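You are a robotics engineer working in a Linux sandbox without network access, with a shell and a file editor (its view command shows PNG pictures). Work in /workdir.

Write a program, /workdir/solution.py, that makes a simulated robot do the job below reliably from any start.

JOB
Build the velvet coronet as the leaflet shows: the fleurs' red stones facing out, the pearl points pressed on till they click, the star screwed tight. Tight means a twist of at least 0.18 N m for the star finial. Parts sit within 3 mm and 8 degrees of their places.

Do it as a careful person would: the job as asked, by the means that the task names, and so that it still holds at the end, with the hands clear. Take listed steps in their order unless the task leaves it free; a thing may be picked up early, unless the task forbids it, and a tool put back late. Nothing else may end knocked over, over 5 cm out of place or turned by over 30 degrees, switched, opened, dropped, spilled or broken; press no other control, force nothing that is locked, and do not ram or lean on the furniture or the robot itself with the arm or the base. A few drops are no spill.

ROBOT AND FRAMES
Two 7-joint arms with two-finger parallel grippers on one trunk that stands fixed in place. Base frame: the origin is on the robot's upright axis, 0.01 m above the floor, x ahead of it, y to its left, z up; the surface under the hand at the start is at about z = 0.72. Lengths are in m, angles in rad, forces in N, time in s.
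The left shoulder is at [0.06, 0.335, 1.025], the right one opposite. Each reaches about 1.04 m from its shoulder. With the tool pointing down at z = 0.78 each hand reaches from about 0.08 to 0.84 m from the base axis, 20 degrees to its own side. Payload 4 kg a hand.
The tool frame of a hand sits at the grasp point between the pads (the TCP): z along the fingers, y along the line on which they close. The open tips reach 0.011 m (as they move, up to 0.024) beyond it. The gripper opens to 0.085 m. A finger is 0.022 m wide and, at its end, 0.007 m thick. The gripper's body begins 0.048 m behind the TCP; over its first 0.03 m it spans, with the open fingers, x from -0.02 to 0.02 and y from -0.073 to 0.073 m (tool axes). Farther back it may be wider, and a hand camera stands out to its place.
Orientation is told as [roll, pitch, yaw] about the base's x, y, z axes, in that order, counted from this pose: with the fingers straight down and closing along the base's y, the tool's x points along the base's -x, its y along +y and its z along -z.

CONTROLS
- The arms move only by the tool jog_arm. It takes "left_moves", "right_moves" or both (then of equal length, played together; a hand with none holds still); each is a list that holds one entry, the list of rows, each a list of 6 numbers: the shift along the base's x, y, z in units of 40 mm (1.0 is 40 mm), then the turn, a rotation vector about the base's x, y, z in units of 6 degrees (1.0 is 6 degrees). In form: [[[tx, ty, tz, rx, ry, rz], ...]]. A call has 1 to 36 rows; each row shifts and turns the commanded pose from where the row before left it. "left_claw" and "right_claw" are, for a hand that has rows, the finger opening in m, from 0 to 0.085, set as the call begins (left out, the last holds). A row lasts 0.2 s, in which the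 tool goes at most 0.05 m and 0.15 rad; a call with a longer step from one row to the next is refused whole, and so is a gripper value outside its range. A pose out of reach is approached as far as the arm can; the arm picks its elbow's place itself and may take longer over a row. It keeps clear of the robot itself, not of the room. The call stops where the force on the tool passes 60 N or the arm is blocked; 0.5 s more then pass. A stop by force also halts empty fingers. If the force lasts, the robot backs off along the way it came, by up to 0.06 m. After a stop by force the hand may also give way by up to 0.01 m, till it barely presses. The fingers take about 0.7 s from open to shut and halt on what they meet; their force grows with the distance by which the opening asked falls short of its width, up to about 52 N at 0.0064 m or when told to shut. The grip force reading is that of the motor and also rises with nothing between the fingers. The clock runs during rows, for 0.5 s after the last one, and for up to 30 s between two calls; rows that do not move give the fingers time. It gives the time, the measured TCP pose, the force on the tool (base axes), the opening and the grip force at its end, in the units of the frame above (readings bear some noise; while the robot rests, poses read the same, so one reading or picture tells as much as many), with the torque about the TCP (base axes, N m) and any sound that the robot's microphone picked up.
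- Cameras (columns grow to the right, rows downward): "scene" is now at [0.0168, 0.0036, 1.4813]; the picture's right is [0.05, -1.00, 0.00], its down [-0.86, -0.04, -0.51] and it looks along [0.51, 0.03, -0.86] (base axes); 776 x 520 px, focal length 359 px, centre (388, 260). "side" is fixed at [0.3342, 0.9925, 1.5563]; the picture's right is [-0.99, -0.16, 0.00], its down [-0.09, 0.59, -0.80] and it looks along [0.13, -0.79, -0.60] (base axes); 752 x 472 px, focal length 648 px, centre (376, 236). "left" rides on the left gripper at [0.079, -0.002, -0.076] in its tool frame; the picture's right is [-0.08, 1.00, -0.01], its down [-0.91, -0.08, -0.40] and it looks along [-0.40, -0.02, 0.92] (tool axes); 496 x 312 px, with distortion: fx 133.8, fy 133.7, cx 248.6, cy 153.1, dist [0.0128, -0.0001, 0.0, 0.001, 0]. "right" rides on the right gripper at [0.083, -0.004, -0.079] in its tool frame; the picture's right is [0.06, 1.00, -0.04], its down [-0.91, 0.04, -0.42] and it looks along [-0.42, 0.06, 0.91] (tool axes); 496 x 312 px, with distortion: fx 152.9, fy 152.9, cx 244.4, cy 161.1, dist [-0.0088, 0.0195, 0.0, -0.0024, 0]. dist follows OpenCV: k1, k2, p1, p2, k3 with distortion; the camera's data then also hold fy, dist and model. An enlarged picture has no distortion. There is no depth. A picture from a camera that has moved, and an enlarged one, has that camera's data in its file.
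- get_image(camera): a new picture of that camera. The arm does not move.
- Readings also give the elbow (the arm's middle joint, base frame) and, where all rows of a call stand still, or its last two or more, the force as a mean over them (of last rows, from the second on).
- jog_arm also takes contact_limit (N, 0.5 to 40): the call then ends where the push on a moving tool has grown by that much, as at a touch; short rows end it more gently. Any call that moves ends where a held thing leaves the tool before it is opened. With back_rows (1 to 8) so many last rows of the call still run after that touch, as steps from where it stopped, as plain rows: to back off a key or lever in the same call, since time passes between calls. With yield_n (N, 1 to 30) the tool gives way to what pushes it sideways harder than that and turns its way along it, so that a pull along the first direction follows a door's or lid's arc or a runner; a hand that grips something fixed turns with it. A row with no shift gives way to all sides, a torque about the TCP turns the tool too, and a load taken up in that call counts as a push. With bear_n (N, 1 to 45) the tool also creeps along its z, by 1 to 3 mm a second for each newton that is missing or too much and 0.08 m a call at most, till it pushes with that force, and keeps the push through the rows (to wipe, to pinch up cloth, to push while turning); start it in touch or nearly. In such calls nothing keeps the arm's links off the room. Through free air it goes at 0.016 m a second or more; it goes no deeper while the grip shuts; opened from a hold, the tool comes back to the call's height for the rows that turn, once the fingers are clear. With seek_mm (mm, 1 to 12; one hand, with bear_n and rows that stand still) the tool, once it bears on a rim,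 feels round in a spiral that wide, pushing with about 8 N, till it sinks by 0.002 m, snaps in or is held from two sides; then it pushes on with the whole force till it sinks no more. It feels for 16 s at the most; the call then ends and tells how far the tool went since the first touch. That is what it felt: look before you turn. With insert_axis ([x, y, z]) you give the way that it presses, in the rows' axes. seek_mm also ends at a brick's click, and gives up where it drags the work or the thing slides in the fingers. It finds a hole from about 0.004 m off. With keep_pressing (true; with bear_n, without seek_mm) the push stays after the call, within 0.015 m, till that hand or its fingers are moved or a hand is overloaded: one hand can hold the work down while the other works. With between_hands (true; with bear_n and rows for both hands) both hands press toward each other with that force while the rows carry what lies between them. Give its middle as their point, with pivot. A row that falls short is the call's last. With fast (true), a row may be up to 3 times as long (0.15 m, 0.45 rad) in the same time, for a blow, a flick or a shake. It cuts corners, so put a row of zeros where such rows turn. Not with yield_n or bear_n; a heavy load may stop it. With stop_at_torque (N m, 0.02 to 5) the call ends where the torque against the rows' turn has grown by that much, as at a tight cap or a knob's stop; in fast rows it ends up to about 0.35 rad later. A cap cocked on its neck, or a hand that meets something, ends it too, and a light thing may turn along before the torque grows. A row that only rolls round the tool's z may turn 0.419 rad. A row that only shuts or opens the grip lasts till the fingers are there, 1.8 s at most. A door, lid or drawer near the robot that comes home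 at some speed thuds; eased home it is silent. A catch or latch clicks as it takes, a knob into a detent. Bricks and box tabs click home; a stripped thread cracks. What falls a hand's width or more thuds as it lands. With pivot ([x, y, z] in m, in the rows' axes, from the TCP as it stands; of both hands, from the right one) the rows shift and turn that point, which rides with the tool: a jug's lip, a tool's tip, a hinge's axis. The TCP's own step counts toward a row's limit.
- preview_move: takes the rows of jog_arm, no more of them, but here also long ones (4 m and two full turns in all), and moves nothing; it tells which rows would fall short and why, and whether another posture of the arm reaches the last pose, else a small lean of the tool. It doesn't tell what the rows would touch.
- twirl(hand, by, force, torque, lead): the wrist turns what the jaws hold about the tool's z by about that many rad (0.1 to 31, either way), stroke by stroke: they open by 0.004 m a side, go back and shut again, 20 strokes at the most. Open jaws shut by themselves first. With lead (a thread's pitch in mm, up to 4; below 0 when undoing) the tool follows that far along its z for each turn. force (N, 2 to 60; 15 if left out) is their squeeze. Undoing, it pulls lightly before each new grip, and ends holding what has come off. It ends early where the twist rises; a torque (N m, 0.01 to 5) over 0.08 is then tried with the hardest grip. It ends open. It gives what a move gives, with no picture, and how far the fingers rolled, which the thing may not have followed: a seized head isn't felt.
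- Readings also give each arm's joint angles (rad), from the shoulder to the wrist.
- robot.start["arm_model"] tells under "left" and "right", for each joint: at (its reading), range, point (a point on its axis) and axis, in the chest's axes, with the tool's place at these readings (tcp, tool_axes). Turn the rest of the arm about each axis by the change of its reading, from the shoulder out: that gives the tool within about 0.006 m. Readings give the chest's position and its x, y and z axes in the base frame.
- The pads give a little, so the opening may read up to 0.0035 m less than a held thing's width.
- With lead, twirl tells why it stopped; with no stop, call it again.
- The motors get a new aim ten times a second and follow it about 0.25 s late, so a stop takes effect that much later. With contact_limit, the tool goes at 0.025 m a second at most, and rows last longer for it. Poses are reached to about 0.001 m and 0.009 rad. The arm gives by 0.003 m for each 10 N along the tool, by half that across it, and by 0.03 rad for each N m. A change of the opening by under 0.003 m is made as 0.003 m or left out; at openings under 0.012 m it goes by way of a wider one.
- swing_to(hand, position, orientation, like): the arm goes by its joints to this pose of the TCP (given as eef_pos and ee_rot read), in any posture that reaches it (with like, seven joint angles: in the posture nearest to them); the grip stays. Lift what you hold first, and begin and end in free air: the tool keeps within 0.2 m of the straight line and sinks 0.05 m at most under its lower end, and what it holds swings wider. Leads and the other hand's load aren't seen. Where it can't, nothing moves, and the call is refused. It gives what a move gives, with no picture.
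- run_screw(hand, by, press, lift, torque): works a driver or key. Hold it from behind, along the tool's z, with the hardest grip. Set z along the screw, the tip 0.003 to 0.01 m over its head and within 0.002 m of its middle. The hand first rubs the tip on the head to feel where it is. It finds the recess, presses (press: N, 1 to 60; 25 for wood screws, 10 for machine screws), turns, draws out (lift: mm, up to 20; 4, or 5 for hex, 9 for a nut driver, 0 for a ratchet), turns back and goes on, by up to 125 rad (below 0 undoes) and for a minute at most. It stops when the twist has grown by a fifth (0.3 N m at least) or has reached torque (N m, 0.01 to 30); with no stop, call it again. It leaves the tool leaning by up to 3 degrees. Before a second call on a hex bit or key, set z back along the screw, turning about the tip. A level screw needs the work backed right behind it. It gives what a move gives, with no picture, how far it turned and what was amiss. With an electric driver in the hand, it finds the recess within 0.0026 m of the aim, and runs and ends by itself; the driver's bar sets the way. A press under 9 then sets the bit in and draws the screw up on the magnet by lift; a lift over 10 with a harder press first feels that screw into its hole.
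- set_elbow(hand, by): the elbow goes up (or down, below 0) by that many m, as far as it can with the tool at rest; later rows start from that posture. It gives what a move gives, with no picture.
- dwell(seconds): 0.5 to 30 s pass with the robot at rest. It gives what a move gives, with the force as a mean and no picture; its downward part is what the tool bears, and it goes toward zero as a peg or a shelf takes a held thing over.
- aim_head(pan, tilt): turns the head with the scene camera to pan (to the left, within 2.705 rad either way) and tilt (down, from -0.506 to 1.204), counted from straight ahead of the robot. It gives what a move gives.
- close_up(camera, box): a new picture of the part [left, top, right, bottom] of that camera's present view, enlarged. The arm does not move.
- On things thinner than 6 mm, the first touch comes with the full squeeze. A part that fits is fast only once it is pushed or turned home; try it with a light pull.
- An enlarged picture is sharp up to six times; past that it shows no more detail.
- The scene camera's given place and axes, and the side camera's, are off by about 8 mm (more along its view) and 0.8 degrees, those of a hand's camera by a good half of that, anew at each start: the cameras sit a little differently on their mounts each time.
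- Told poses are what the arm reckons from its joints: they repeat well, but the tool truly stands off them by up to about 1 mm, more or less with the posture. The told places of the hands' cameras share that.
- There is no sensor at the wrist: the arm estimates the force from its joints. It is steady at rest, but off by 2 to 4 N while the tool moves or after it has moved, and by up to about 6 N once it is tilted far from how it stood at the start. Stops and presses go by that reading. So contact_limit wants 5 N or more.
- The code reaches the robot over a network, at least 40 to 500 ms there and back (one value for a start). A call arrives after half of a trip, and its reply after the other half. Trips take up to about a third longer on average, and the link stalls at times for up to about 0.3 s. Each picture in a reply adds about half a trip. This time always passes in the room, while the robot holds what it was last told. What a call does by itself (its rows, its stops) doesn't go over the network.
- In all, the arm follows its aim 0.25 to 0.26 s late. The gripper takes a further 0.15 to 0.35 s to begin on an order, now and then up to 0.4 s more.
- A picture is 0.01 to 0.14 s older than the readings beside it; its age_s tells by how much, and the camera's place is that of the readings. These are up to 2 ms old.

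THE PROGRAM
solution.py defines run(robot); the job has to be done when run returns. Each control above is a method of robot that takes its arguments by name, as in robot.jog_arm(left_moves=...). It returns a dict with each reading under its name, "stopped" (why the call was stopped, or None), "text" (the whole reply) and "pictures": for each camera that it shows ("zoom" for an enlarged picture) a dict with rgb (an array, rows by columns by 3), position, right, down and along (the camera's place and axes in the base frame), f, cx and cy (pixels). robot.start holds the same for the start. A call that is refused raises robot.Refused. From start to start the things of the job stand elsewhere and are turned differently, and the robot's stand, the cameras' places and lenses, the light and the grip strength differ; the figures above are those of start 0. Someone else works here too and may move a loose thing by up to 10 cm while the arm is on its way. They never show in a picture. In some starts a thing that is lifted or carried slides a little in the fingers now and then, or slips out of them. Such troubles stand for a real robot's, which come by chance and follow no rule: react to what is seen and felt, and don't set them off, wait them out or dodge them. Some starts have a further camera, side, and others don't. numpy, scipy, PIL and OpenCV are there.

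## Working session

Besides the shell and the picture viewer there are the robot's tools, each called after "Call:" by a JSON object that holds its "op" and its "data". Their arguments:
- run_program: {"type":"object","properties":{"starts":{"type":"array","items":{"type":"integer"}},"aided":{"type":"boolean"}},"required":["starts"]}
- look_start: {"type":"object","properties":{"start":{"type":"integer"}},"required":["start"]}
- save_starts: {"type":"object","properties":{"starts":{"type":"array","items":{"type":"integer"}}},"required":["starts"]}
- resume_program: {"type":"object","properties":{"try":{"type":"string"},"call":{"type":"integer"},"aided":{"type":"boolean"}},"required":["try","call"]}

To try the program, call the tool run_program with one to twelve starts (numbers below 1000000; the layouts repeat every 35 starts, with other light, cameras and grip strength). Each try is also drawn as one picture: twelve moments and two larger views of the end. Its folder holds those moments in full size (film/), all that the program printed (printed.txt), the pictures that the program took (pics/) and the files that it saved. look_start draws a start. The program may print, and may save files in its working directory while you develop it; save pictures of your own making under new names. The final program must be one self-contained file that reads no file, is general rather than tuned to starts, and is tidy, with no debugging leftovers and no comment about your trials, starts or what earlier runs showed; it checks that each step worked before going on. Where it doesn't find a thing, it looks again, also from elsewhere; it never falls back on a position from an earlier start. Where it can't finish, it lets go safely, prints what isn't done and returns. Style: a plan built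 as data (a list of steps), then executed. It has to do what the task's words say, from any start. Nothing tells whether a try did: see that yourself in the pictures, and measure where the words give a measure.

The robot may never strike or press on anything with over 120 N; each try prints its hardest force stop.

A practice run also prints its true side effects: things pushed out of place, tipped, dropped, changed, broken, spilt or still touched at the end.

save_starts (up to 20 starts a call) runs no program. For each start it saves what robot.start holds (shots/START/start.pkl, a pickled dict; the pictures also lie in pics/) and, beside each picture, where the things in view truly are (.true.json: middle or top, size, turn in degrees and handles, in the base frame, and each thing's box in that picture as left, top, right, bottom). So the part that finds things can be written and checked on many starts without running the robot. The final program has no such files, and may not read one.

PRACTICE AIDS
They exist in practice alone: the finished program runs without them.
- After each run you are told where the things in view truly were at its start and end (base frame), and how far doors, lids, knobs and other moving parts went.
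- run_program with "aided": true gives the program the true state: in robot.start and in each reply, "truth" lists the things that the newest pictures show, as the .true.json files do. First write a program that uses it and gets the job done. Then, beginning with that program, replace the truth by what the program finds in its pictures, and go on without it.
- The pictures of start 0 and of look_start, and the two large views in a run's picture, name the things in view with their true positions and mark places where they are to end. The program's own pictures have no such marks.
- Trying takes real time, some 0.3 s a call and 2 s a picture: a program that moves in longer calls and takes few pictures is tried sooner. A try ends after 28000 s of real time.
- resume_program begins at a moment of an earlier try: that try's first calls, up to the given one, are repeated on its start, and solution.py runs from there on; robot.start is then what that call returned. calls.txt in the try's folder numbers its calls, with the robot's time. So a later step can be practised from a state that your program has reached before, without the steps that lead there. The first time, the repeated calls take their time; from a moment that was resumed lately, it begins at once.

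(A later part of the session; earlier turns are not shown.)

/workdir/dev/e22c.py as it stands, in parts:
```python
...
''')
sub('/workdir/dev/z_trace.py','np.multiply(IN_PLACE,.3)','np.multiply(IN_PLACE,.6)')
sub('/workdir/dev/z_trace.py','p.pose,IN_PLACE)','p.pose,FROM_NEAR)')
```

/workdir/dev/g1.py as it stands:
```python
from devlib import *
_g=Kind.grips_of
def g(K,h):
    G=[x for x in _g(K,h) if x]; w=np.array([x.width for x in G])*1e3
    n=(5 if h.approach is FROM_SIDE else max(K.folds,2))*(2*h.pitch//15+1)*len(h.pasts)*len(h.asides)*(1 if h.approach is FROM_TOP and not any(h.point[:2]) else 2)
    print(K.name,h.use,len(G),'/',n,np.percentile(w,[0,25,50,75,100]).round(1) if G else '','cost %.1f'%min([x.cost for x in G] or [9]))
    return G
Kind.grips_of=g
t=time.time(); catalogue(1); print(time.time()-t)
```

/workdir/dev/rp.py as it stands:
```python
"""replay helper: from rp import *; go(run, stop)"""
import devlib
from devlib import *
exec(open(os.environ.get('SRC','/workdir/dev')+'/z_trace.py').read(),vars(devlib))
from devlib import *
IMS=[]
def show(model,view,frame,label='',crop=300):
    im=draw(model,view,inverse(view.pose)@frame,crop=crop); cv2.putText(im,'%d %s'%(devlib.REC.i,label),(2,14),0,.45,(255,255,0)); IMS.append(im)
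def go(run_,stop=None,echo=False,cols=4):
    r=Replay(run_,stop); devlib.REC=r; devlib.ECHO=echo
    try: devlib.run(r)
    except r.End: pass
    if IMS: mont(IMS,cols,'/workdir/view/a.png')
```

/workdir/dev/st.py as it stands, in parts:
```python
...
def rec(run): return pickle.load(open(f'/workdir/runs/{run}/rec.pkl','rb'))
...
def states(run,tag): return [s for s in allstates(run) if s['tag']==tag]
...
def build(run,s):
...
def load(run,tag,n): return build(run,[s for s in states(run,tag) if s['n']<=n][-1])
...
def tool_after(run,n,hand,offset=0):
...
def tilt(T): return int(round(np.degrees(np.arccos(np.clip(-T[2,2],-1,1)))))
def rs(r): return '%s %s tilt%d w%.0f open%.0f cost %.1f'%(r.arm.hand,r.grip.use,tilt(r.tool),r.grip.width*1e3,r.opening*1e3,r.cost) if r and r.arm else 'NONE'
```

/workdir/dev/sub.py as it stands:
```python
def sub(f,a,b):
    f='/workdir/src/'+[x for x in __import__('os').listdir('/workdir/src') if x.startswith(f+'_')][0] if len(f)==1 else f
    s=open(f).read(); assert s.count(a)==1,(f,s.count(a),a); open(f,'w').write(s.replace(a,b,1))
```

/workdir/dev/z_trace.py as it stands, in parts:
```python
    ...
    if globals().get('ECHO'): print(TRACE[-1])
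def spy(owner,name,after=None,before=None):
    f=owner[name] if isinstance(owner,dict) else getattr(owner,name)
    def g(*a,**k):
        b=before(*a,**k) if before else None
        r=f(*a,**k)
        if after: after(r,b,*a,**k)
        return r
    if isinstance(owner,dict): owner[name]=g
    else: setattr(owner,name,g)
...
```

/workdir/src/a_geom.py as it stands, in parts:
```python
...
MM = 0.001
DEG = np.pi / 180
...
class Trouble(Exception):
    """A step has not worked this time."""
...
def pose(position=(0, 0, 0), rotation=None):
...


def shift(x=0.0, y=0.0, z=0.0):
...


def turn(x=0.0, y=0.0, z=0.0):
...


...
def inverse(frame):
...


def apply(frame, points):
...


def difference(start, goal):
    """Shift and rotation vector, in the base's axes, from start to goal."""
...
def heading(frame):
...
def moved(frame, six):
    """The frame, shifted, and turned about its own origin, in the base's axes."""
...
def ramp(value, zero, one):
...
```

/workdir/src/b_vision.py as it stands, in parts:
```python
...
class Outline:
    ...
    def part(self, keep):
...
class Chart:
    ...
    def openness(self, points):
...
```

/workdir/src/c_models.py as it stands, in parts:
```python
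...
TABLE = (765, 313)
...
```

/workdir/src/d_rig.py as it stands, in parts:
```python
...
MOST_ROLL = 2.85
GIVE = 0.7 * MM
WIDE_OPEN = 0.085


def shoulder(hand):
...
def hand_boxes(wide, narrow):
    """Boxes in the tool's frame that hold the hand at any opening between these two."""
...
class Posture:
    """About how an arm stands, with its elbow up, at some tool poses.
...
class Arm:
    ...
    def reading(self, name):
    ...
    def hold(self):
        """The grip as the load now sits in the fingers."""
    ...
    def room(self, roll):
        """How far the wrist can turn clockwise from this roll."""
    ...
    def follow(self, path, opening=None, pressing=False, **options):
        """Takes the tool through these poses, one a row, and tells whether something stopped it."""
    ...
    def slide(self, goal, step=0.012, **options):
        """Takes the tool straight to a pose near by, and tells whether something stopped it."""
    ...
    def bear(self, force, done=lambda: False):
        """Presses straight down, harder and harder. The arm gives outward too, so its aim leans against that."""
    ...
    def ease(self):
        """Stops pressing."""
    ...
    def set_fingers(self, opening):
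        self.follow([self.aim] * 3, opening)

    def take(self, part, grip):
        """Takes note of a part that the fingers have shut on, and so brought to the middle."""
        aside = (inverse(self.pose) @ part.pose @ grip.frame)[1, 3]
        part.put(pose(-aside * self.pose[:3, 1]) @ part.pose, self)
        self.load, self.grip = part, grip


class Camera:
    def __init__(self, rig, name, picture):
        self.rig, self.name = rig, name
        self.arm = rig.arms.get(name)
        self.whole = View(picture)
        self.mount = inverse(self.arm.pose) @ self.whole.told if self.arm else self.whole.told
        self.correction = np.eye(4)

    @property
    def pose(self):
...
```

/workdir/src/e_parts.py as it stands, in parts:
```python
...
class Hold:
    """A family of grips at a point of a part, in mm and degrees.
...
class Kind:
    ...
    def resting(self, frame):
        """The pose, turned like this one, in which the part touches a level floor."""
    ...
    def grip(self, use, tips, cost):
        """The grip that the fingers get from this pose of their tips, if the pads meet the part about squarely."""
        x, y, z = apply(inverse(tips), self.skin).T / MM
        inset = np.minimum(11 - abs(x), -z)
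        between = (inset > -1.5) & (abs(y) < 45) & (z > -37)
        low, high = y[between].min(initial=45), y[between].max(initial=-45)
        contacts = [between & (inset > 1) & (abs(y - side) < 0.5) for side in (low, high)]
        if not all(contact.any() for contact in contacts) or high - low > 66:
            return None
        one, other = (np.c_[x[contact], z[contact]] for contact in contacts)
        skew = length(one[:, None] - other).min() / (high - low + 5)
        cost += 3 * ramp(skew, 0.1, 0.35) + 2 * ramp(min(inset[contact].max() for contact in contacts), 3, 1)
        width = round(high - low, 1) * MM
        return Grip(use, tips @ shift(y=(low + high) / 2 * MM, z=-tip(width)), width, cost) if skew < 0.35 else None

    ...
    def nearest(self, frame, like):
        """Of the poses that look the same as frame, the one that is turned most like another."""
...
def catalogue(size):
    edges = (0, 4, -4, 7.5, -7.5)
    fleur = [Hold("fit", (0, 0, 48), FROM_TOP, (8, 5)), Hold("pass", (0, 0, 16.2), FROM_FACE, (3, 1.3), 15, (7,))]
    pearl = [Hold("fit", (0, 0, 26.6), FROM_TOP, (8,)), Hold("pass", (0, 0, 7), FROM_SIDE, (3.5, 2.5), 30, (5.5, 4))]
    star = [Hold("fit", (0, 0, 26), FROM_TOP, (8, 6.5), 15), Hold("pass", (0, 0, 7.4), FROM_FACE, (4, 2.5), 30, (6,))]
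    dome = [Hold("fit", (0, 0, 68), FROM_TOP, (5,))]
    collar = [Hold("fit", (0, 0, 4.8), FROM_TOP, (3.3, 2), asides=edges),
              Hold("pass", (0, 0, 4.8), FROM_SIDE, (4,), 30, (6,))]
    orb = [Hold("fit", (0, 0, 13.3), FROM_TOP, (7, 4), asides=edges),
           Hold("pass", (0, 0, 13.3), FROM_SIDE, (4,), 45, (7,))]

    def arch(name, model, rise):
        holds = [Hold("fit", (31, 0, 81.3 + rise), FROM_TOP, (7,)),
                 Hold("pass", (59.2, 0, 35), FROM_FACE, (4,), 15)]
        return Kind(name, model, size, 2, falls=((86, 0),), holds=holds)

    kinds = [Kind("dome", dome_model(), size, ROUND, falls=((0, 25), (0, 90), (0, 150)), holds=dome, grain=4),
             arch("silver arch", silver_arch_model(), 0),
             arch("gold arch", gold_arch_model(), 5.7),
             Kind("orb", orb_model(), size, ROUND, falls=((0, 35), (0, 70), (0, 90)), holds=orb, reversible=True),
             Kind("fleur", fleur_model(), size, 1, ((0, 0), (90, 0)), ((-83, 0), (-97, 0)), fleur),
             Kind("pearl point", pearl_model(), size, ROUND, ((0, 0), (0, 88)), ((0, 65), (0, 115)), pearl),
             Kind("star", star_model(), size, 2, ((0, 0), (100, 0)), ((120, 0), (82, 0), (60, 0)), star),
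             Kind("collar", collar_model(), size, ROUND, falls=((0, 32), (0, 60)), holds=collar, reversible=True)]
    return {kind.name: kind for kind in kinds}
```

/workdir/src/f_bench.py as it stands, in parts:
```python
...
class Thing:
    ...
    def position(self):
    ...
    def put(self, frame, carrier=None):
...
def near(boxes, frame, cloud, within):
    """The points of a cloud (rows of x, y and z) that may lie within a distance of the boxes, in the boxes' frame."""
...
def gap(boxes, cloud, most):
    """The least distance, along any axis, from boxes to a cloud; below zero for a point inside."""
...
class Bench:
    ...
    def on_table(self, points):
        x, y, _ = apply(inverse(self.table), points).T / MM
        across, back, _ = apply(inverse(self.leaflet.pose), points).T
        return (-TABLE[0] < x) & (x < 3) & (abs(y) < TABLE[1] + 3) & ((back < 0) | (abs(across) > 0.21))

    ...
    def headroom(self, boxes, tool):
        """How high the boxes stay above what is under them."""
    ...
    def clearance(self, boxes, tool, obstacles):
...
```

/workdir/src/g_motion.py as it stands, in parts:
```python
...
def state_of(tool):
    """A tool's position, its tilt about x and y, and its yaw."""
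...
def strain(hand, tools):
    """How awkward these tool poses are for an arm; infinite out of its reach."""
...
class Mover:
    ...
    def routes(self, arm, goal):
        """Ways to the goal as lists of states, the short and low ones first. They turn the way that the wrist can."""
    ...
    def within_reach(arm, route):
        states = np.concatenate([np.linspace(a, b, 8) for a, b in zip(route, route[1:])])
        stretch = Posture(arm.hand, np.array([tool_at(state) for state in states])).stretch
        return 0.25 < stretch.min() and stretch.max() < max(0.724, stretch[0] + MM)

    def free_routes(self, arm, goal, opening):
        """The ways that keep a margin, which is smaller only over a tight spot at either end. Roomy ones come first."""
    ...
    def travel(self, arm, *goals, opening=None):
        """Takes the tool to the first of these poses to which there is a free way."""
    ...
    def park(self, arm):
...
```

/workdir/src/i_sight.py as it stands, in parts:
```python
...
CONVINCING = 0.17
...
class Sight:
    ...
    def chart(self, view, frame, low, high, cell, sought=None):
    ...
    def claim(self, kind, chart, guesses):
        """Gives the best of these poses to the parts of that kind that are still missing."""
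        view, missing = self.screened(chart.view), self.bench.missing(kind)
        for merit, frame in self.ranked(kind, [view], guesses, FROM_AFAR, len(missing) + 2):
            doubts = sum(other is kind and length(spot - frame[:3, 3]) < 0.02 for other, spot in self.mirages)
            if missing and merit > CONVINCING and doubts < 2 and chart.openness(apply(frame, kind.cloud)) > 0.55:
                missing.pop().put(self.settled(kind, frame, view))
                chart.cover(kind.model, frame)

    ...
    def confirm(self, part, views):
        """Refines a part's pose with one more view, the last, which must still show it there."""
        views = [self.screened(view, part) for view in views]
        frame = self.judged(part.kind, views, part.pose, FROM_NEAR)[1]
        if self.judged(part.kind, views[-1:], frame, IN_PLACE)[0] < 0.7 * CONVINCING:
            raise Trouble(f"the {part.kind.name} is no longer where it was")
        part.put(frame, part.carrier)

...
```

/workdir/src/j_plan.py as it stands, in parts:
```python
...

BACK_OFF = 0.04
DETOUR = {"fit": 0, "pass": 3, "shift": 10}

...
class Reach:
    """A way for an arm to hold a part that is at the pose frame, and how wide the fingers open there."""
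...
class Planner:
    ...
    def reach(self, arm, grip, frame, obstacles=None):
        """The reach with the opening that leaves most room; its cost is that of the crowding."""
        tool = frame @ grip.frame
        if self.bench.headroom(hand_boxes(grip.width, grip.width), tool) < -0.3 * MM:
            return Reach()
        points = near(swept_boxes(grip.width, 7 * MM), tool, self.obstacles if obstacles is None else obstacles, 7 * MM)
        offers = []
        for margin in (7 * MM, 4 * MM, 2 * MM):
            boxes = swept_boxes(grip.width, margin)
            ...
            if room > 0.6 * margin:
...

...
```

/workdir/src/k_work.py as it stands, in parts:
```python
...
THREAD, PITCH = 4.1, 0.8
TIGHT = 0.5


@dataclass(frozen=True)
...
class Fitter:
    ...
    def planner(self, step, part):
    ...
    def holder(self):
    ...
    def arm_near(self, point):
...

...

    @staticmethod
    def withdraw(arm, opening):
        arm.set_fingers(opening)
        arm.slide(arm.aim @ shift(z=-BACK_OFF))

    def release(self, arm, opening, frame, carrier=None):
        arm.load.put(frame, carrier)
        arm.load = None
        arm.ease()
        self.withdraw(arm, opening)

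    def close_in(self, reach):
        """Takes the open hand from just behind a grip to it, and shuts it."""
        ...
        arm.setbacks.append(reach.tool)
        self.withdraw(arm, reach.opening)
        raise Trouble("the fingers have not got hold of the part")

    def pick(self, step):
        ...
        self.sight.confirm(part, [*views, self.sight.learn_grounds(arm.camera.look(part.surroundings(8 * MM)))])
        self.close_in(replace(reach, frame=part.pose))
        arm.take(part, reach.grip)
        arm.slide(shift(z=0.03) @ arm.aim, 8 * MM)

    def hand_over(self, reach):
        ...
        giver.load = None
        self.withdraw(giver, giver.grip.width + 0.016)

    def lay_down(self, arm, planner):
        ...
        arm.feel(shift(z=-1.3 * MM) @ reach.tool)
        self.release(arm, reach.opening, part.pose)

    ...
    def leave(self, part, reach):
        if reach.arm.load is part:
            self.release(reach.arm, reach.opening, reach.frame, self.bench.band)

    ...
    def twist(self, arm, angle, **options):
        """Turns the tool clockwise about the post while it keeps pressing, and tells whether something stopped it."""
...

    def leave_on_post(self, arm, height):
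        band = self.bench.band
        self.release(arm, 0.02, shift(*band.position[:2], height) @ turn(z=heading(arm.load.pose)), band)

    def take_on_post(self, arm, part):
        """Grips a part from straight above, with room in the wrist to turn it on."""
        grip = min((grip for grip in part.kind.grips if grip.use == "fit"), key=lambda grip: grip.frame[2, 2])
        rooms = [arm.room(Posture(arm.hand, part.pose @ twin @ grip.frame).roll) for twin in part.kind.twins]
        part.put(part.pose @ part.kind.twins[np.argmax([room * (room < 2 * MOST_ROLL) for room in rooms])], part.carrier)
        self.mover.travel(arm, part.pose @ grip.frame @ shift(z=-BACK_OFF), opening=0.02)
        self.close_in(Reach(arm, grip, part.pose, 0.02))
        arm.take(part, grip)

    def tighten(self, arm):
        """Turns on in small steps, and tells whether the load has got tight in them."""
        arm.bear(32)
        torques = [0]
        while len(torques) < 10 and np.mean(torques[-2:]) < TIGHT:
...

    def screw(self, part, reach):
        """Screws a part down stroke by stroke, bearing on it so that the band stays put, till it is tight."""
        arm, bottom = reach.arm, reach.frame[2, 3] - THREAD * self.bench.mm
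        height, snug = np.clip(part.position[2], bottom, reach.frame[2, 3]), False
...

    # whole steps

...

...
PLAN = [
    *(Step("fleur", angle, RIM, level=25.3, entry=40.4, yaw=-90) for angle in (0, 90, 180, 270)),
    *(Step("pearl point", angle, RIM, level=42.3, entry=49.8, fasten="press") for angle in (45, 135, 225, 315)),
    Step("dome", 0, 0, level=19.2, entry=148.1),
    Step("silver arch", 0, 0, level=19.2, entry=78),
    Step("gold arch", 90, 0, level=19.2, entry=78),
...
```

```bash
cd /workdir/dev && cat > q1.py <<'EOF'
from st import *
for run in sys.argv[1:]:
  for s in states(run,'close_in'):
    F,s=build(run,s); r=s['reach']; b=F.bench; n=s['n']
    hr=lambda T,w:b.headroom(hand_boxes(w,w),T)*1e3
    if hr(r.tool,r.grip.width)>3: continue
    f=load(run,'fetch',n)[1]['reach']; h=r.arm.hand; L=rec(run)[1]
    print(run[-2:],n,rs(r),'plan %.1f goal %.1f'%(hr(f.tool,r.grip.width),hr(r.tool,r.grip.width)),*['| %.1f F%.1f'%(hr(tool_after(run,m,h,r.arm.offset),L[m-1][2][h+'_opening']),L[m-1][2][h+'_force'][2]-r.arm.reading('force')[2]) for m in (n+1,n+2)])
EOF
OMP_NUM_THREADS=1 python3 q1.py 022_start{14,0,8,3,13}
```

```text
14 211 right pass tilt2 w12 open26 cost 4.1 plan 3.1 goal 2.9 | 3.6 F2.6 | 3.8 F2.1
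14 252 right pass tilt3 w12 open20 cost 4.6 plan 2.4 goal 2.0 | 2.8 F1.4 | 2.6 F1.3
14 276 left pass tilt25 w12 open20 cost 10.7 plan -0.3 goal -1.7 | -0.2 F7.7 | -0.2 F7.7
14 290 right pass tilt15 w12 open20 cost 10.2 plan 0.1 goal 0.9 | -0.1 F0.9 | 0.9 F1.3
14 335 right shift tilt5 w34 open42 cost 10.5 plan 3.4 goal 1.9 | 2.6 F-0.5 | 1.7 F0.0
14 353 right pass tilt2 w12 open26 cost 4.2 plan 3.0 goal 2.8 | 3.0 F1.3 | 2.9 F-0.6
14 530 right fit tilt16 w30 open44 cost 3.0 plan 1.8 goal 1.4 | 2.5 F0.9 | 1.2 F1.2
14 588 right shift tilt21 w38 open52 cost 12.0 plan 1.2 goal 0.6 | 3.0 F-0.5 | 1.2 F0.6
14 608 right shift tilt20 w34 open48 cost 11.5 plan 1.4 goal 1.2 | 3.7 F0.9 | 9.8 F10.0
t0 247 left pass tilt2 w12 open26 cost 4.1 plan 3.1 goal 2.7 | 2.5 F0.7 | 2.4 F0.8
t0 290 right pass tilt29 w12 open20 cost 5.9 plan 1.7 goal -3.7 | -0.8 F7.7 | -0.9 F7.7
t0 305 right pass tilt17 w12 open20 cost 5.9 plan 1.6 goal -0.2 | 0.4 F4.6 | 0.5 F4.4
t0 491 left fit tilt1 w30 open44 cost 2.7 plan 1.1 goal 1.7 | 2.9 F-0.7 | 1.6 F-0.4
t0 549 right shift tilt11 w38 open52 cost 11.0 plan 0.9 goal 0.0 | 1.4 F2.2 | 1.5 F5.0
t0 570 left pass tilt11 w19 open27 cost 4.8 plan 2.1 goal 1.0 | 0.7 F1.7 | 0.8 F1.9
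t8 181 right shift tilt2 w34 open42 cost 11.1 plan 3.3 goal 2.2 | 3.0 F1.4 | 2.3 F1.8
t8 199 right pass tilt4 w12 open26 cost 4.2 plan 2.6 goal 1.7 | 1.9 F-0.8 | 1.7 F-0.6
t8 245 right shift tilt11 w35 open39 cost 11.3 plan 3.6 goal -1.3 | 0.1 F3.0 | 0.3 F1.9
t8 265 left pass tilt7 w12 open26 cost 4.2 plan 2.4 goal 1.4 | 1.8 F-1.2 | 2.3 F-1.5
t8 328 right pass tilt5 w12 open26 cost 4.2 plan 2.8 goal 1.3 | 0.8 F1.0 | 1.2 F1.2
t8 374 right shift tilt25 w35 open49 cost 11.2 plan 1.4 goal -6.5 | -0.9 F5.0 | -1.0 F5.2
t8 385 right shift tilt21 w35 open49 cost 11.2 plan 1.5 goal -4.5 | -0.6 F6.3 | -0.6 F5.9
t8 397 right shift tilt24 w35 open49 cost 11.9 plan 3.6 goal -3.7 | -0.5 F3.1 | -0.5 F3.1
t8 409 right shift tilt29 w35 open49 cost 11.2 plan 1.4 goal -5.7 | 0.1 F2.3 | 0.3 F3.2
t8 421 right shift tilt21 w35 open49 cost 12.0 plan 3.4 goal -3.0 | -0.2 F4.2 | 0.3 F5.1
t8 439 right pass tilt3 w12 open20 cost 4.4 plan 2.3 goal 1.7 | 1.3 F0.1 | 1.6 F0.0
t8 574 left fit tilt1 w32 open46 cost 1.8 plan 1.8 goal 2.0 | 4.2 F-0.4 | 3.6 F-0.8
t8 598 left fit tilt1 w32 open46 cost 1.8 plan 1.9 goal 1.8 | 3.6 F0.8 | 1.9 F0.8
t8 656 right pass tilt25 w20 open28 cost 5.7 plan 1.7 goal 2.3 | 1.3 F0.1 | 2.2 F0.1
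t3 178 right pass tilt3 w12 open26 cost 4.7 plan 2.7 goal 2.2 | 2.3 F-0.6 | 1.9 F0.3
t3 225 right pass tilt2 w12 open26 cost 4.9 plan 3.2 goal 3.0 | 3.5 F0.0 | 3.5 F0.9
t3 315 left pass tilt15 w12 open16 cost 9.3 plan 2.4 goal 1.6 | 10.4 F0.8 | 10.4 F-0.2
t3 327 left pass tilt14 w12 open16 cost 10.7 plan 3.2 goal 2.5 | 10.3 F1.1 | 10.4 F1.0
t3 357 left pass tilt16 w12 open26 cost 5.2 plan 2.4 goal 0.2 | 0.5 F2.9 | 0.3 F1.0
t3 501 left fit tilt1 w30 open38 cost 2.2 plan 2.4 goal 2.2 | 2.4 F-0.9 | 2.1 F-0.6
t3 559 right pass tilt9 w19 open27 cost 6.3 plan 2.0 goal 0.7 | 1.5 F0.9 | 1.1 F1.1
13 218 right pass tilt4 w12 open16 cost 5.8 plan 2.7 goal 1.7 | 1.2 F-0.2 | 1.1 F-0.3
13 259 right pass tilt13 w12 open26 cost 5.6 plan 2.0 goal 1.6 | 2.1 F-0.6 | 2.1 F0.6
13 300 left pass tilt7 w12 open20 cost 5.7 plan 2.2 goal 2.3 | 1.6 F0.9 | 2.4 F1.1
13 437 right fit tilt16 w30 open44 cost 3.0 plan 2.0 goal 1.3 | 2.4 F1.5 | 0.9 F1.0
13 556 right pass tilt13 w19 open27 cost 5.5 plan 2.0 goal 2.6 | 1.6 F0.7 | 1.8 F0.4
```

```bash
cd /workdir/dev && cat > q2.py <<'EOF'
import pickle,glob,sys
for f in sorted(glob.glob('/workdir/runs/02[02]_*/rec.pkl')):
    st,L=pickle.load(open(f,'rb')); out=[]
    for h in('left','right'):
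        cur=None
        for i,(n,a,r) in enumerate(L):
            if n!='jog_arm' or isinstance(r,str): continue
            w=r[h+'_opening']*1e3
            if h+'_claw' in a:
                if cur and (min(cur[1])<.93*cur[1][0] or max(cur[1])>1.1*cur[1][0]): out.append('%d:%s'%(cur[0],'>'.join(dict.fromkeys('%.1f'%x for x in cur[1]))))
                cur=(i+1,[w]) if a[h+'_claw']==0 else None
            elif cur: cur[1].append(w)
    print(f.split('/')[3],*out)
EOF
python3 q2.py; cat /tmp/m1.log /tmp/m2.log | grep 022; cat r3.py
```

```text
020_start17 120:4.8>0.0 140:4.8>0.0 469:30.7>0.0 528:31.7>0.0 650:6.1>5.6 729:6.1>5.6 741:6.1>5.6 777:6.1>5.6 844:5.6>6.1>6.4
020_start2 703:5.9>6.5>6.8>7.1>8.1
020_start3
020_start4
020_start6 520:31.2>0.0
020_start7 724:5.6>5.9>6.4
020_start8
020_start9 353:12.4>0.0 505:31.6>0.0 294:14.0>0.0
022_start0 436:30.0>0.0 468:29.6>0.0
022_start1 730:5.6>6.1>6.4>6.7
022_start10 728:5.5>6.1
022_start11 700:5.9>6.5>6.7>7.3
022_start12 591:29.6>0.0 364:13.2>9.6
022_start13 720:5.7>6.5>6.0
022_start14 254:12.0>0.0 422:16.8>0.0 590:37.7>0.0 610:17.5>16.3>0.0
022_start3 762:5.6>6.1>6.4
022_start4
022_start5
022_start6 93:4.8>0.0 609:35.1>28.5
022_start8 576:31.1>0.0
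022_start14 770 770
022_start0 749 749
022_start8 888 888
022_start3 779 779
022_start13 738 738
from rp import *
_t=Mover.travel
def travel(M,arm,goal,opening=None):
    try: return _t(M,arm,goal,opening)
    except Trouble as e:
        if 'free way' not in str(e): raise
        opening=arm.opening if opening is None else opening
        boxes, obstacles = M.boxes(arm, opening), M.obstacles(arm)
        B=inverse(M.bench.board.pose)
        print('call',devlib.REC.i,arm.hand,'from',state_of(arm.aim),'to',state_of(goal),'clear',[M.bench.clearance(boxes,t,obstacles) for t in (arm.aim,goal)],'edge',M.bench.table_edge)
        print('board',state_of(B@arm.aim),'xaxis',(B@arm.aim)[:3,0],'z',(B@arm.aim)[:3,2])
        print('posture',vars(Posture(arm.hand,arm.aim)),arm.roll)
        R=M.routes(arm,goal); print(len(R),'reach',sum(M.within_reach(arm,r) for r in R),'free',sum(all(M.is_free(a,b,boxes,obstacles,.003) for a,b in zip(r,r[1:])) for r in R))
        for dz in range(-30,150,10):
            T=shift(z=dz*MM)@arm.aim; c=near(boxes,T,obstacles,.04); g=[gap(b[None],c,.04) for b in boxes]; print(dz,'%.1f'%(min(g)*1e3),np.argmin(g),end=' | ')
        raise Replay.End()
Mover.travel=travel
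go(sys.argv[1])
```

```bash
cd /workdir/dev && cat > r4.py <<'EOF'
from st import *
run,n=sys.argv[1],int(sys.argv[2])
F,s=load(run,'travel',n); M=F.mover; arm=F.rig.arms[s['hand']]; goal=s['goals'][0]
opening=arm.opening if s['opening'] is None else s['opening']
boxes, obstacles = M.boxes(arm, opening), M.obstacles(arm); B=inverse(M.bench.board.pose)
print('call',s['n'],arm.hand,'from',state_of(arm.aim),'to',state_of(goal),'clear',[round(M.bench.clearance(boxes,t,obstacles),4) for t in (arm.aim,goal)],'open',arm.opening,opening)
print('board',state_of(B@arm.aim),state_of(B@goal))
for T in (arm.aim,goal): print({k:round(float(v),3) for k,v in vars(Posture(arm.hand,T)).items()})
print('joints',arm.reading('joint angles'))
R=M.routes(arm,goal); print(len(R),'reach',sum(M.within_reach(arm,r) for r in R),'free',len(list(M.free_routes(arm,goal,opening))))
for T0 in (arm.aim,goal):
  for dz in range(0,150,15):
    T=shift(z=dz*MM)@T0; c=near(boxes,T,obstacles,.04); g=[gap(b[None],c,.04) for b in boxes]; print(dz,'%.1f'%(min(g)*1e3),np.argmin(g),end=' | ')
  print()
EOF
sleep 200; cat /tmp/m1.log /tmp/m2.log | grep 022; export OMP_NUM_THREADS=1; python3 r4.py 022_start10 339
```

```text
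022_start14 770 770
022_start0 749 749
022_start6 679 679
022_start8 888 888
022_start3 779 779
022_start13 738 738
022_start10 760 760
call 339 right from [ 0.334  0.346  0.847  0.25  -0.065 -1.821] to [ 0.353  0.307  0.839  0.187 -0.189 -2.354] clear [0.0047, np.float64(-0.0036)] open 0.0167 0.0167
board [-0.21  -0.073  0.117  0.12   0.228 -0.481] [-0.168 -0.064  0.108  0.227  0.138 -1.014]
{'stretch': 0.663, 'bend': 0.977, 'swing': -0.045, 'sure': 1.0, 'roll': 0.171, 'twist': 0.126}
{'stretch': 0.636, 'bend': 0.892, 'swing': 0.134, 'sure': 1.0, 'roll': -0.47, 'twist': -0.336}
joints [ 1.148  1.004 -0.052  0.908  0.009  0.974  0.147]
113 reach 75 free 8
0 4.7 20 | 15 16.9 20 | 30 18.2 19 | 45 14.4 19 | 60 1.9 18 | 75 -7.3 18 | 90 -14.8 18 | 105 -18.3 18 | 120 -21.5 18 | 135 -21.3 18 | 
0 9.6 20 | 15 10.0 20 | 30 10.0 20 | 45 10.9 20 | 60 14.1 20 | 75 8.4 19 | 90 7.6 19 | 105 6.7 19 | 120 5.1 19 | 135 5.4 19 | 
```

```bash
cd /workdir/dev && cat > q3.py <<'EOF'
import pickle,glob,sys,numpy as np
np.set_printoptions(precision=0,suppress=True)
for f in sorted(glob.glob('/workdir/runs/0[12]*/rec.pkl')):
    st,L=pickle.load(open(f,'rb')); last={}
    for i,(n,a,r) in enumerate(L):
        if n!='jog_arm' or isinstance(r,str): continue
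        h='left' if 'left_moves' in a else 'right'
        if a.get(h+'_claw')==0: last[h]=r
        if 'left the tool' in (r['stopped'] or '') and h in last:
            print(f.split('/')[3],i+1,'w%.0f'%(last[h][h+'_opening']*1e3),'dt %.1f'%(r['clock']-last[h]['clock']),(np.array(r[h+'_eef_pos'])-last[h][h+'_eef_pos'])*1e3,r.get('heard'))
EOF
python3 q3.py; cat /tmp/m1.log /tmp/m2.log | grep -c 022; cat > q4.py <<'EOF'
from st import *
run='022_start6'
for n in (650,653,656,675): print(Posture('left',tool_after(run,n,'left')).stretch, rec(run)[1][n-1][2]['left_joint angles'])
F,s=load(run,'travel',610); arm=F.holder(); P=F.planner(PLAN[-1],arm.load); k=arm.load.kind
for r in k.steady: print(tilt(r@arm.hold.frame))
print(tilt(k.resting(arm.load.pose)@arm.hold.frame))
EOF
python3 q4.py
```

```text
013_start8 116 w5 dt 1.6 [-0.  1. 31.] None
014_start0 127 w5 dt 1.6 [-0. -0. 30.] None
015_start0 424 w20 dt 2.8 [ 1.  7. 33.] None
015_start9 46 w5 dt 1.9 [ 1. -1. 30.] None
020_start17 121 w5 dt 1.8 [-0. -0. 30.] None
020_start17 141 w5 dt 1.7 [-1. -0. 31.] None
020_start17 470 w31 dt 1.8 [-0. -0. 30.] None
020_start17 531 w32 dt 4.7 [ -3.  62. 166.] thud
020_start6 523 w31 dt 4.3 [ -3.  62. 180.] thud
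020_start9 300 w14 dt 11.3 [-0.  2. 75.] thud
020_start9 356 w12 dt 7.4 [111. -21.  66.] None
020_start9 508 w32 dt 5.1 [ 33.  90. 144.] thud
022_start0 439 w30 dt 4.1 [ 29.  48. 180.] thud
022_start0 474 w30 dt 8.5 [ 1. -4. 90.] thud
022_start12 592 w30 dt 1.5 [ 0. -0. 30.] None
022_start14 257 w12 dt 5.7 [-37.  68.  57.] None
022_start14 425 w17 dt 4.1 [  5.  -9. 165.] thud
022_start14 654 w18 dt 68.8 [-180.   56.  170.] thud
022_start6 96 w5 dt 2.2 [-6. 10. 34.] None
022_start8 579 w31 dt 3.5 [  1.   7. 151.] thud
8
0.6632732834575562 [0.62, 0.962, 0.801, 0.923, -0.906, 1.412, 1.419]
0.7350896490262155 [0.328, 1.278, 0.581, 0.024, -0.84, 1.936, 1.929]
0.7349154435726553 [0.33, 1.264, 0.588, 0.037, -0.843, 1.937, 1.934]
0.7353286667699763 [0.325, 1.257, 0.585, 0.019, -0.846, 1.953, 1.925]
119
119
57
113
50
```

```bash
cd /workdir/dev && cat > e23.py <<'EOF'
from sub import sub
sub('i','''        part.put(frame, part.carrier)''','''        part.put(part.kind.nearest(frame, part.pose), part.carrier)''')
sub('i','''            if missing and merit > CONVINCING and doubts < 2 and chart.openness(apply(frame, kind.cloud)) > 0.55:
''','''            plausible = doubts < 2 and self.bench.on_table(frame[:3, 3]) and chart.openness(apply(frame, kind.cloud)) > 0.55
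            if missing and merit > CONVINCING and plausible:
''')
sub('f','''(-TABLE[0] < x) & (x < 3) & (abs(y) < TABLE[1] + 3)''','''(-TABLE[0] < x) & (x < 0) & (abs(y) < TABLE[1])''')
sub('k','''        self.close_in(replace(reach, frame=part.pose))
        arm.take(part, reach.grip)''','''        self.close_in(replace(reach, frame=moved(reach.frame, difference(reach.frame, part.pose) * (1, 1, 0, 0, 0, 1))))
        arm.take(part, reach.grip)''')
sub('d','''        self.follow([self.aim] * 3, opening)''','''        self.follow([self.aim] * 3, opening, pressing=True)''')
sub('e','''2 * ramp(min(inset[contact].max() for contact in contacts), 3, 1)''','''5 * ramp(min(inset[contact].max() for contact in contacts), 4.5, 1)''')
sub('e','''((120, 0), (82, 0), (60, 0)), star)''','''((120, 0), (82, 0), (60, 0), (0, 72), (0, 144)), star)''')
sub('e','''FROM_TOP, (8, 6.5), 15), Hold("pass", (0, 0, 7.4)''','''FROM_TOP, (8, 6.5)), Hold("pass", (0, 0, 7.4)''')
sub('j','''        if self.bench.headroom(hand_boxes(grip.width, grip.width), tool) < -0.3 * MM:
''','''        if (self.bench.headroom(hand_boxes(grip.width, grip.width), tool) < 0.2 * MM
                or strain(arm.hand, tool @ shift(z=-BACK_OFF)) == np.inf):
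''')
sub('g','''stretch.max() < max(0.724, stretch[0] + MM)''','''stretch.max() < max(0.726, *stretch[[0, -1]] + 2 * MM)''')
s=open('/workdir/src/k_work.py').read()
a,b=s.index('    def leave_on_post'),s.index('    def tighten')
s=s[:a]+'''    def leave_on_post(self, arm, height):
        band = self.bench.band
        self.release(arm, ROUND_THE_STAR, shift(*band.position[:2], height) @ turn(z=heading(arm.load.pose)), band)

    def take_on_post(self, part):
        """Grips a part from straight above with the nearer hand, with room in the wrist to turn it on."""
        arm = self.arm_near(part.position)
        grip = min((grip for grip in part.kind.grips if grip.use == "fit"), key=lambda grip: grip.frame[2, 2])
        rooms = [arm.room(Posture(arm.hand, part.pose @ twin @ grip.frame).roll) for twin in part.kind.twins]
        part.put(part.pose @ part.kind.twins[np.argmax([room * (room < 2 * MOST_ROLL) for room in rooms])], part.carrier)
        self.mover.park(arm.other)
        self.mover.travel(arm, part.pose @ grip.frame, opening=ROUND_THE_STAR)
        self.close_in(Reach(arm, grip, part.pose, ROUND_THE_STAR))
        arm.take(part, grip)
        return arm

'''+s[b:]
a,b=s.index('        arm, bottom = reach.arm'),s.index('    # whole steps')
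s=s[:a]+'''        bottom = reach.frame[2, 3] - THREAD * self.bench.mm
        height, snug = np.clip(part.position[2], bottom, reach.frame[2, 3]), False
        if arm := self.holder():
            arm.bear(10)
            self.twist(arm, np.clip(arm.room(arm.roll), 0, 20 * DEG))
            self.leave_on_post(arm, height)
        for _ in range(30):
            arm = self.take_on_post(part)
            if snug and self.tighten(arm):
                return self.leave_on_post(arm, bottom)
            angle = np.clip(arm.room(arm.roll) - 0.3, 0, np.pi)
            arm.bear(20)
            snug = self.twist(arm, angle, stop_at_torque=0.25)
            height = max(height - PITCH * self.bench.mm * angle / (2 * np.pi), bottom)
            self.leave_on_post(arm, height)
        raise Trouble("it does not get tight")

'''+s[b:]
open('/workdir/src/k_work.py','w').write(s)
sub('k','TIGHT = 0.5\n','TIGHT = 0.5\nROUND_THE_STAR = 0.064\n')
sub('k','''    @staticmethod
    def withdraw(arm, opening):
        arm.set_fingers(opening)
        arm.slide(arm.aim @ shift(z=-BACK_OFF))

    def release(self, arm, opening, frame, carrier=None):
        arm.load.put(frame, carrier)
        arm.load = None
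        arm.ease()
        self.withdraw(arm, opening)

    def close_in(self, reach):''','''    @staticmethod
    def close_in(reach):''')
sub('k','''        self.withdraw(arm, reach.opening)
        raise''','''        arm.set_fingers(reach.opening)
        arm.withdraw()
        raise''')
sub('k','''        self.withdraw(giver, giver.grip.width + 0.016)''','''        giver.set_fingers(giver.grip.width + 0.016)
        giver.withdraw()''')
sub('k','''        self.release(arm, reach.opening, part.pose)''','''        arm.release(reach.opening, part.pose)
        arm.withdraw()''')
sub('k','''        if reach.arm.load is part:
            self.release(reach.arm, reach.opening, reach.frame, self.bench.band)''','''        if part.carrier is not self.bench.band:
            arm = part.carrier
            arm.release(reach.opening, reach.frame, self.bench.band)
            arm.withdraw()''')
sub('k','self.release(arm, ROUND_THE_STAR, ','arm.release(ROUND_THE_STAR, ')
sub('j','BACK_OFF = 0.04\n','')
sub('d','WIDE_OPEN = 0.085\n','WIDE_OPEN = 0.085\nBACK_OFF = 0.04\n')
sub('d','''        self.load, self.grip = part, grip
''','''        self.load, self.grip = part, grip

    def release(self, opening, frame, carrier=None):
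        """Lets go of the load, which then has this pose."""
        self.load.put(frame, carrier)
        self.load = None
        self.ease()
        self.set_fingers(opening)

    def withdraw(self):
        self.slide(self.aim @ shift(z=-BACK_OFF))
''')
sub('/workdir/dev/z_trace.py',"def spy(owner,name,after=None,before=None):\n","def spy(owner,name,after=None,before=None):\n    if not isinstance(owner,dict) and isinstance(vars(owner)[name],staticmethod): setattr(owner,name,lambda s,*a,f0=getattr(owner,name):f0(*a))\n")
EOF
python3 e23.py; export OMP_NUM_THREADS=1; python3 g1.py | grep "star\|fleur\|arch\|collar\|pearl"; cat /tmp/m1.log /tmp/m2.log | grep 022; SRC=/workdir/bak/src022 python3 r4.py 022_start11 488; SRC=/workdir/bak/src022 python3 r4.py 022_start14 742
```

```text
silver arch fit 28 / 28 [13.2 13.2 13.2 13.2 13.2] cost 0.0
silver arch pass 12 / 12 [4.6 4.6 4.7 4.8 4.8] cost 4.3
gold arch fit 28 / 28 [13.2 13.2 13.2 13.2 13.2] cost 0.0
gold arch pass 12 / 12 [4.3 4.3 4.4 4.5 4.5] cost 1.4
fleur fit 20 / 28 [3.8 3.8 3.8 3.8 3.8] cost 0.0
fleur pass 24 / 24 [18.2 18.2 18.2 18.2 18.2] cost 0.0
pearl point fit 168 / 168 [13.5 13.5 13.5 13.5 13.5] cost 0.0
pearl point pass 200 / 200 [11.8 11.8 11.8 11.8 11.8] cost 0.0
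star fit 8 / 28 [5.3 5.3 5.3 5.3 5.3] cost 0.0
star pass 40 / 40 [19.1 19.1 19.1 19.1 19.1] cost 0.0
collar fit 1680 / 1680 [30.2 30.2 30.2 30.3 30.3] cost 0.0
collar pass 50 / 50 [30.3 30.3 30.3 30.3 30.3] cost 0.0
022_start14 770 770
022_start0 749 749
022_start6 679 679
022_start8 888 888
022_start3 779 779
022_start13 738 738
022_start10 760 760
022_start4 726 726
call 732 right from [ 0.414  0.033  0.946  0.186 -0.807 -2.885] to [ 0.467  0.045  0.973  0.    -0.     0.263] clear [0.0254, 0.0213] open 0.0199 0.02
board [ 0.004 -0.055  0.2    0.828  0.031 -1.503] [ 0.001  0.     0.226 -0.     0.     1.645]
{'stretch': 0.363, 'bend': 0.64, 'swing': 1.522, 'sure': 1.0, 'roll': -2.232, 'twist': -0.709}
{'stretch': 0.61, 'bend': 1.309, 'swing': 0.0, 'sure': 1.0, 'roll': 2.66, 'twist': 2.66}
joints [ 1.374  0.389  0.265  2.159 -1.648 -0.534  0.92 ]
71 reach 61 free 99
0 25.4 0 | 15 35.5 0 | 30 40.0 0 | 45 40.0 0 | 60 40.0 0 | 75 40.0 0 | 90 40.0 0 | 105 40.0 0 | 120 40.0 0 | 135 40.0 0 | 
0 21.3 0 | 15 36.3 0 | 30 40.0 0 | 45 40.0 0 | 60 40.0 0 | 75 40.0 0 | 90 40.0 0 | 105 40.0 0 | 120 40.0 0 | 135 40.0 0 | Traceback (most recent call last):
  File "/workdir/dev/r4.py", line 3, in <module>
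    F,s=load(run,'travel',n); M=F.mover; arm=F.rig.arms[s['hand']]; goal=s['goals'][0]
        ~~~~^^^^^^^^^^^^^^^^
  File "/workdir/dev/st.py", line 24, in load
    def load(run,tag,n): return build(run,[s for s in states(run,tag) if s['n']<=n][-1])
                                                      ~~~~~~^^^^^^^^^
  File "/workdir/dev/st.py", line 7, in states
    def states(run,tag): return [s for s in allstates(run) if s['tag']==tag]
                                            ~~~~~~~~~^^^^^
  File "/workdir/dev/st.py", line 6, in allstates
    def allstates(run): return pickle.load(open(f'/workdir/runs/{run}/states.pkl','rb'))
                                           ~~~~^^^^^^^^^^^^^^^^^^^^^^^^^^^^^^^^^^^^^^^^
FileNotFoundError: [Errno 2] No such file or directory: '/workdir/runs/022_start11/states.pkl'
```

```bash
cd /workdir && wc -l src/* dev/z_*.py && cat build.sh && cat /tmp/m1.log /tmp/m2.log | tail -5; ps aux | grep python | head
```

```text
   103 src/a_geom.py
   399 src/b_vision.py
   166 src/c_models.py
   263 src/d_rig.py
   177 src/e_parts.py
   121 src/f_bench.py
   167 src/g_motion.py
   166 src/h_setup.py
   183 src/i_sight.py
   182 src/j_plan.py
   382 src/k_work.py
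    35 dev/z_dev.py
    69 dev/z_trace.py
  2413 total
#!/bin/bash
cd /workdir
if [ "$1" = final ]; then cat src/[a-y]_*.py > solution.py; else cat src/[a-y]_*.py $1 dev/z_trace.py dev/z_dev.py > solution.py; fi
python3 -c "import solution" && wc -l solution.py
022_start13 738 738
The coronet is built.
022_start10 760 760
The coronet is built.
022_start4 726 726
agent     7045  0.0  0.0   4320  2636 ?        S    01:53   0:00 grep python
```

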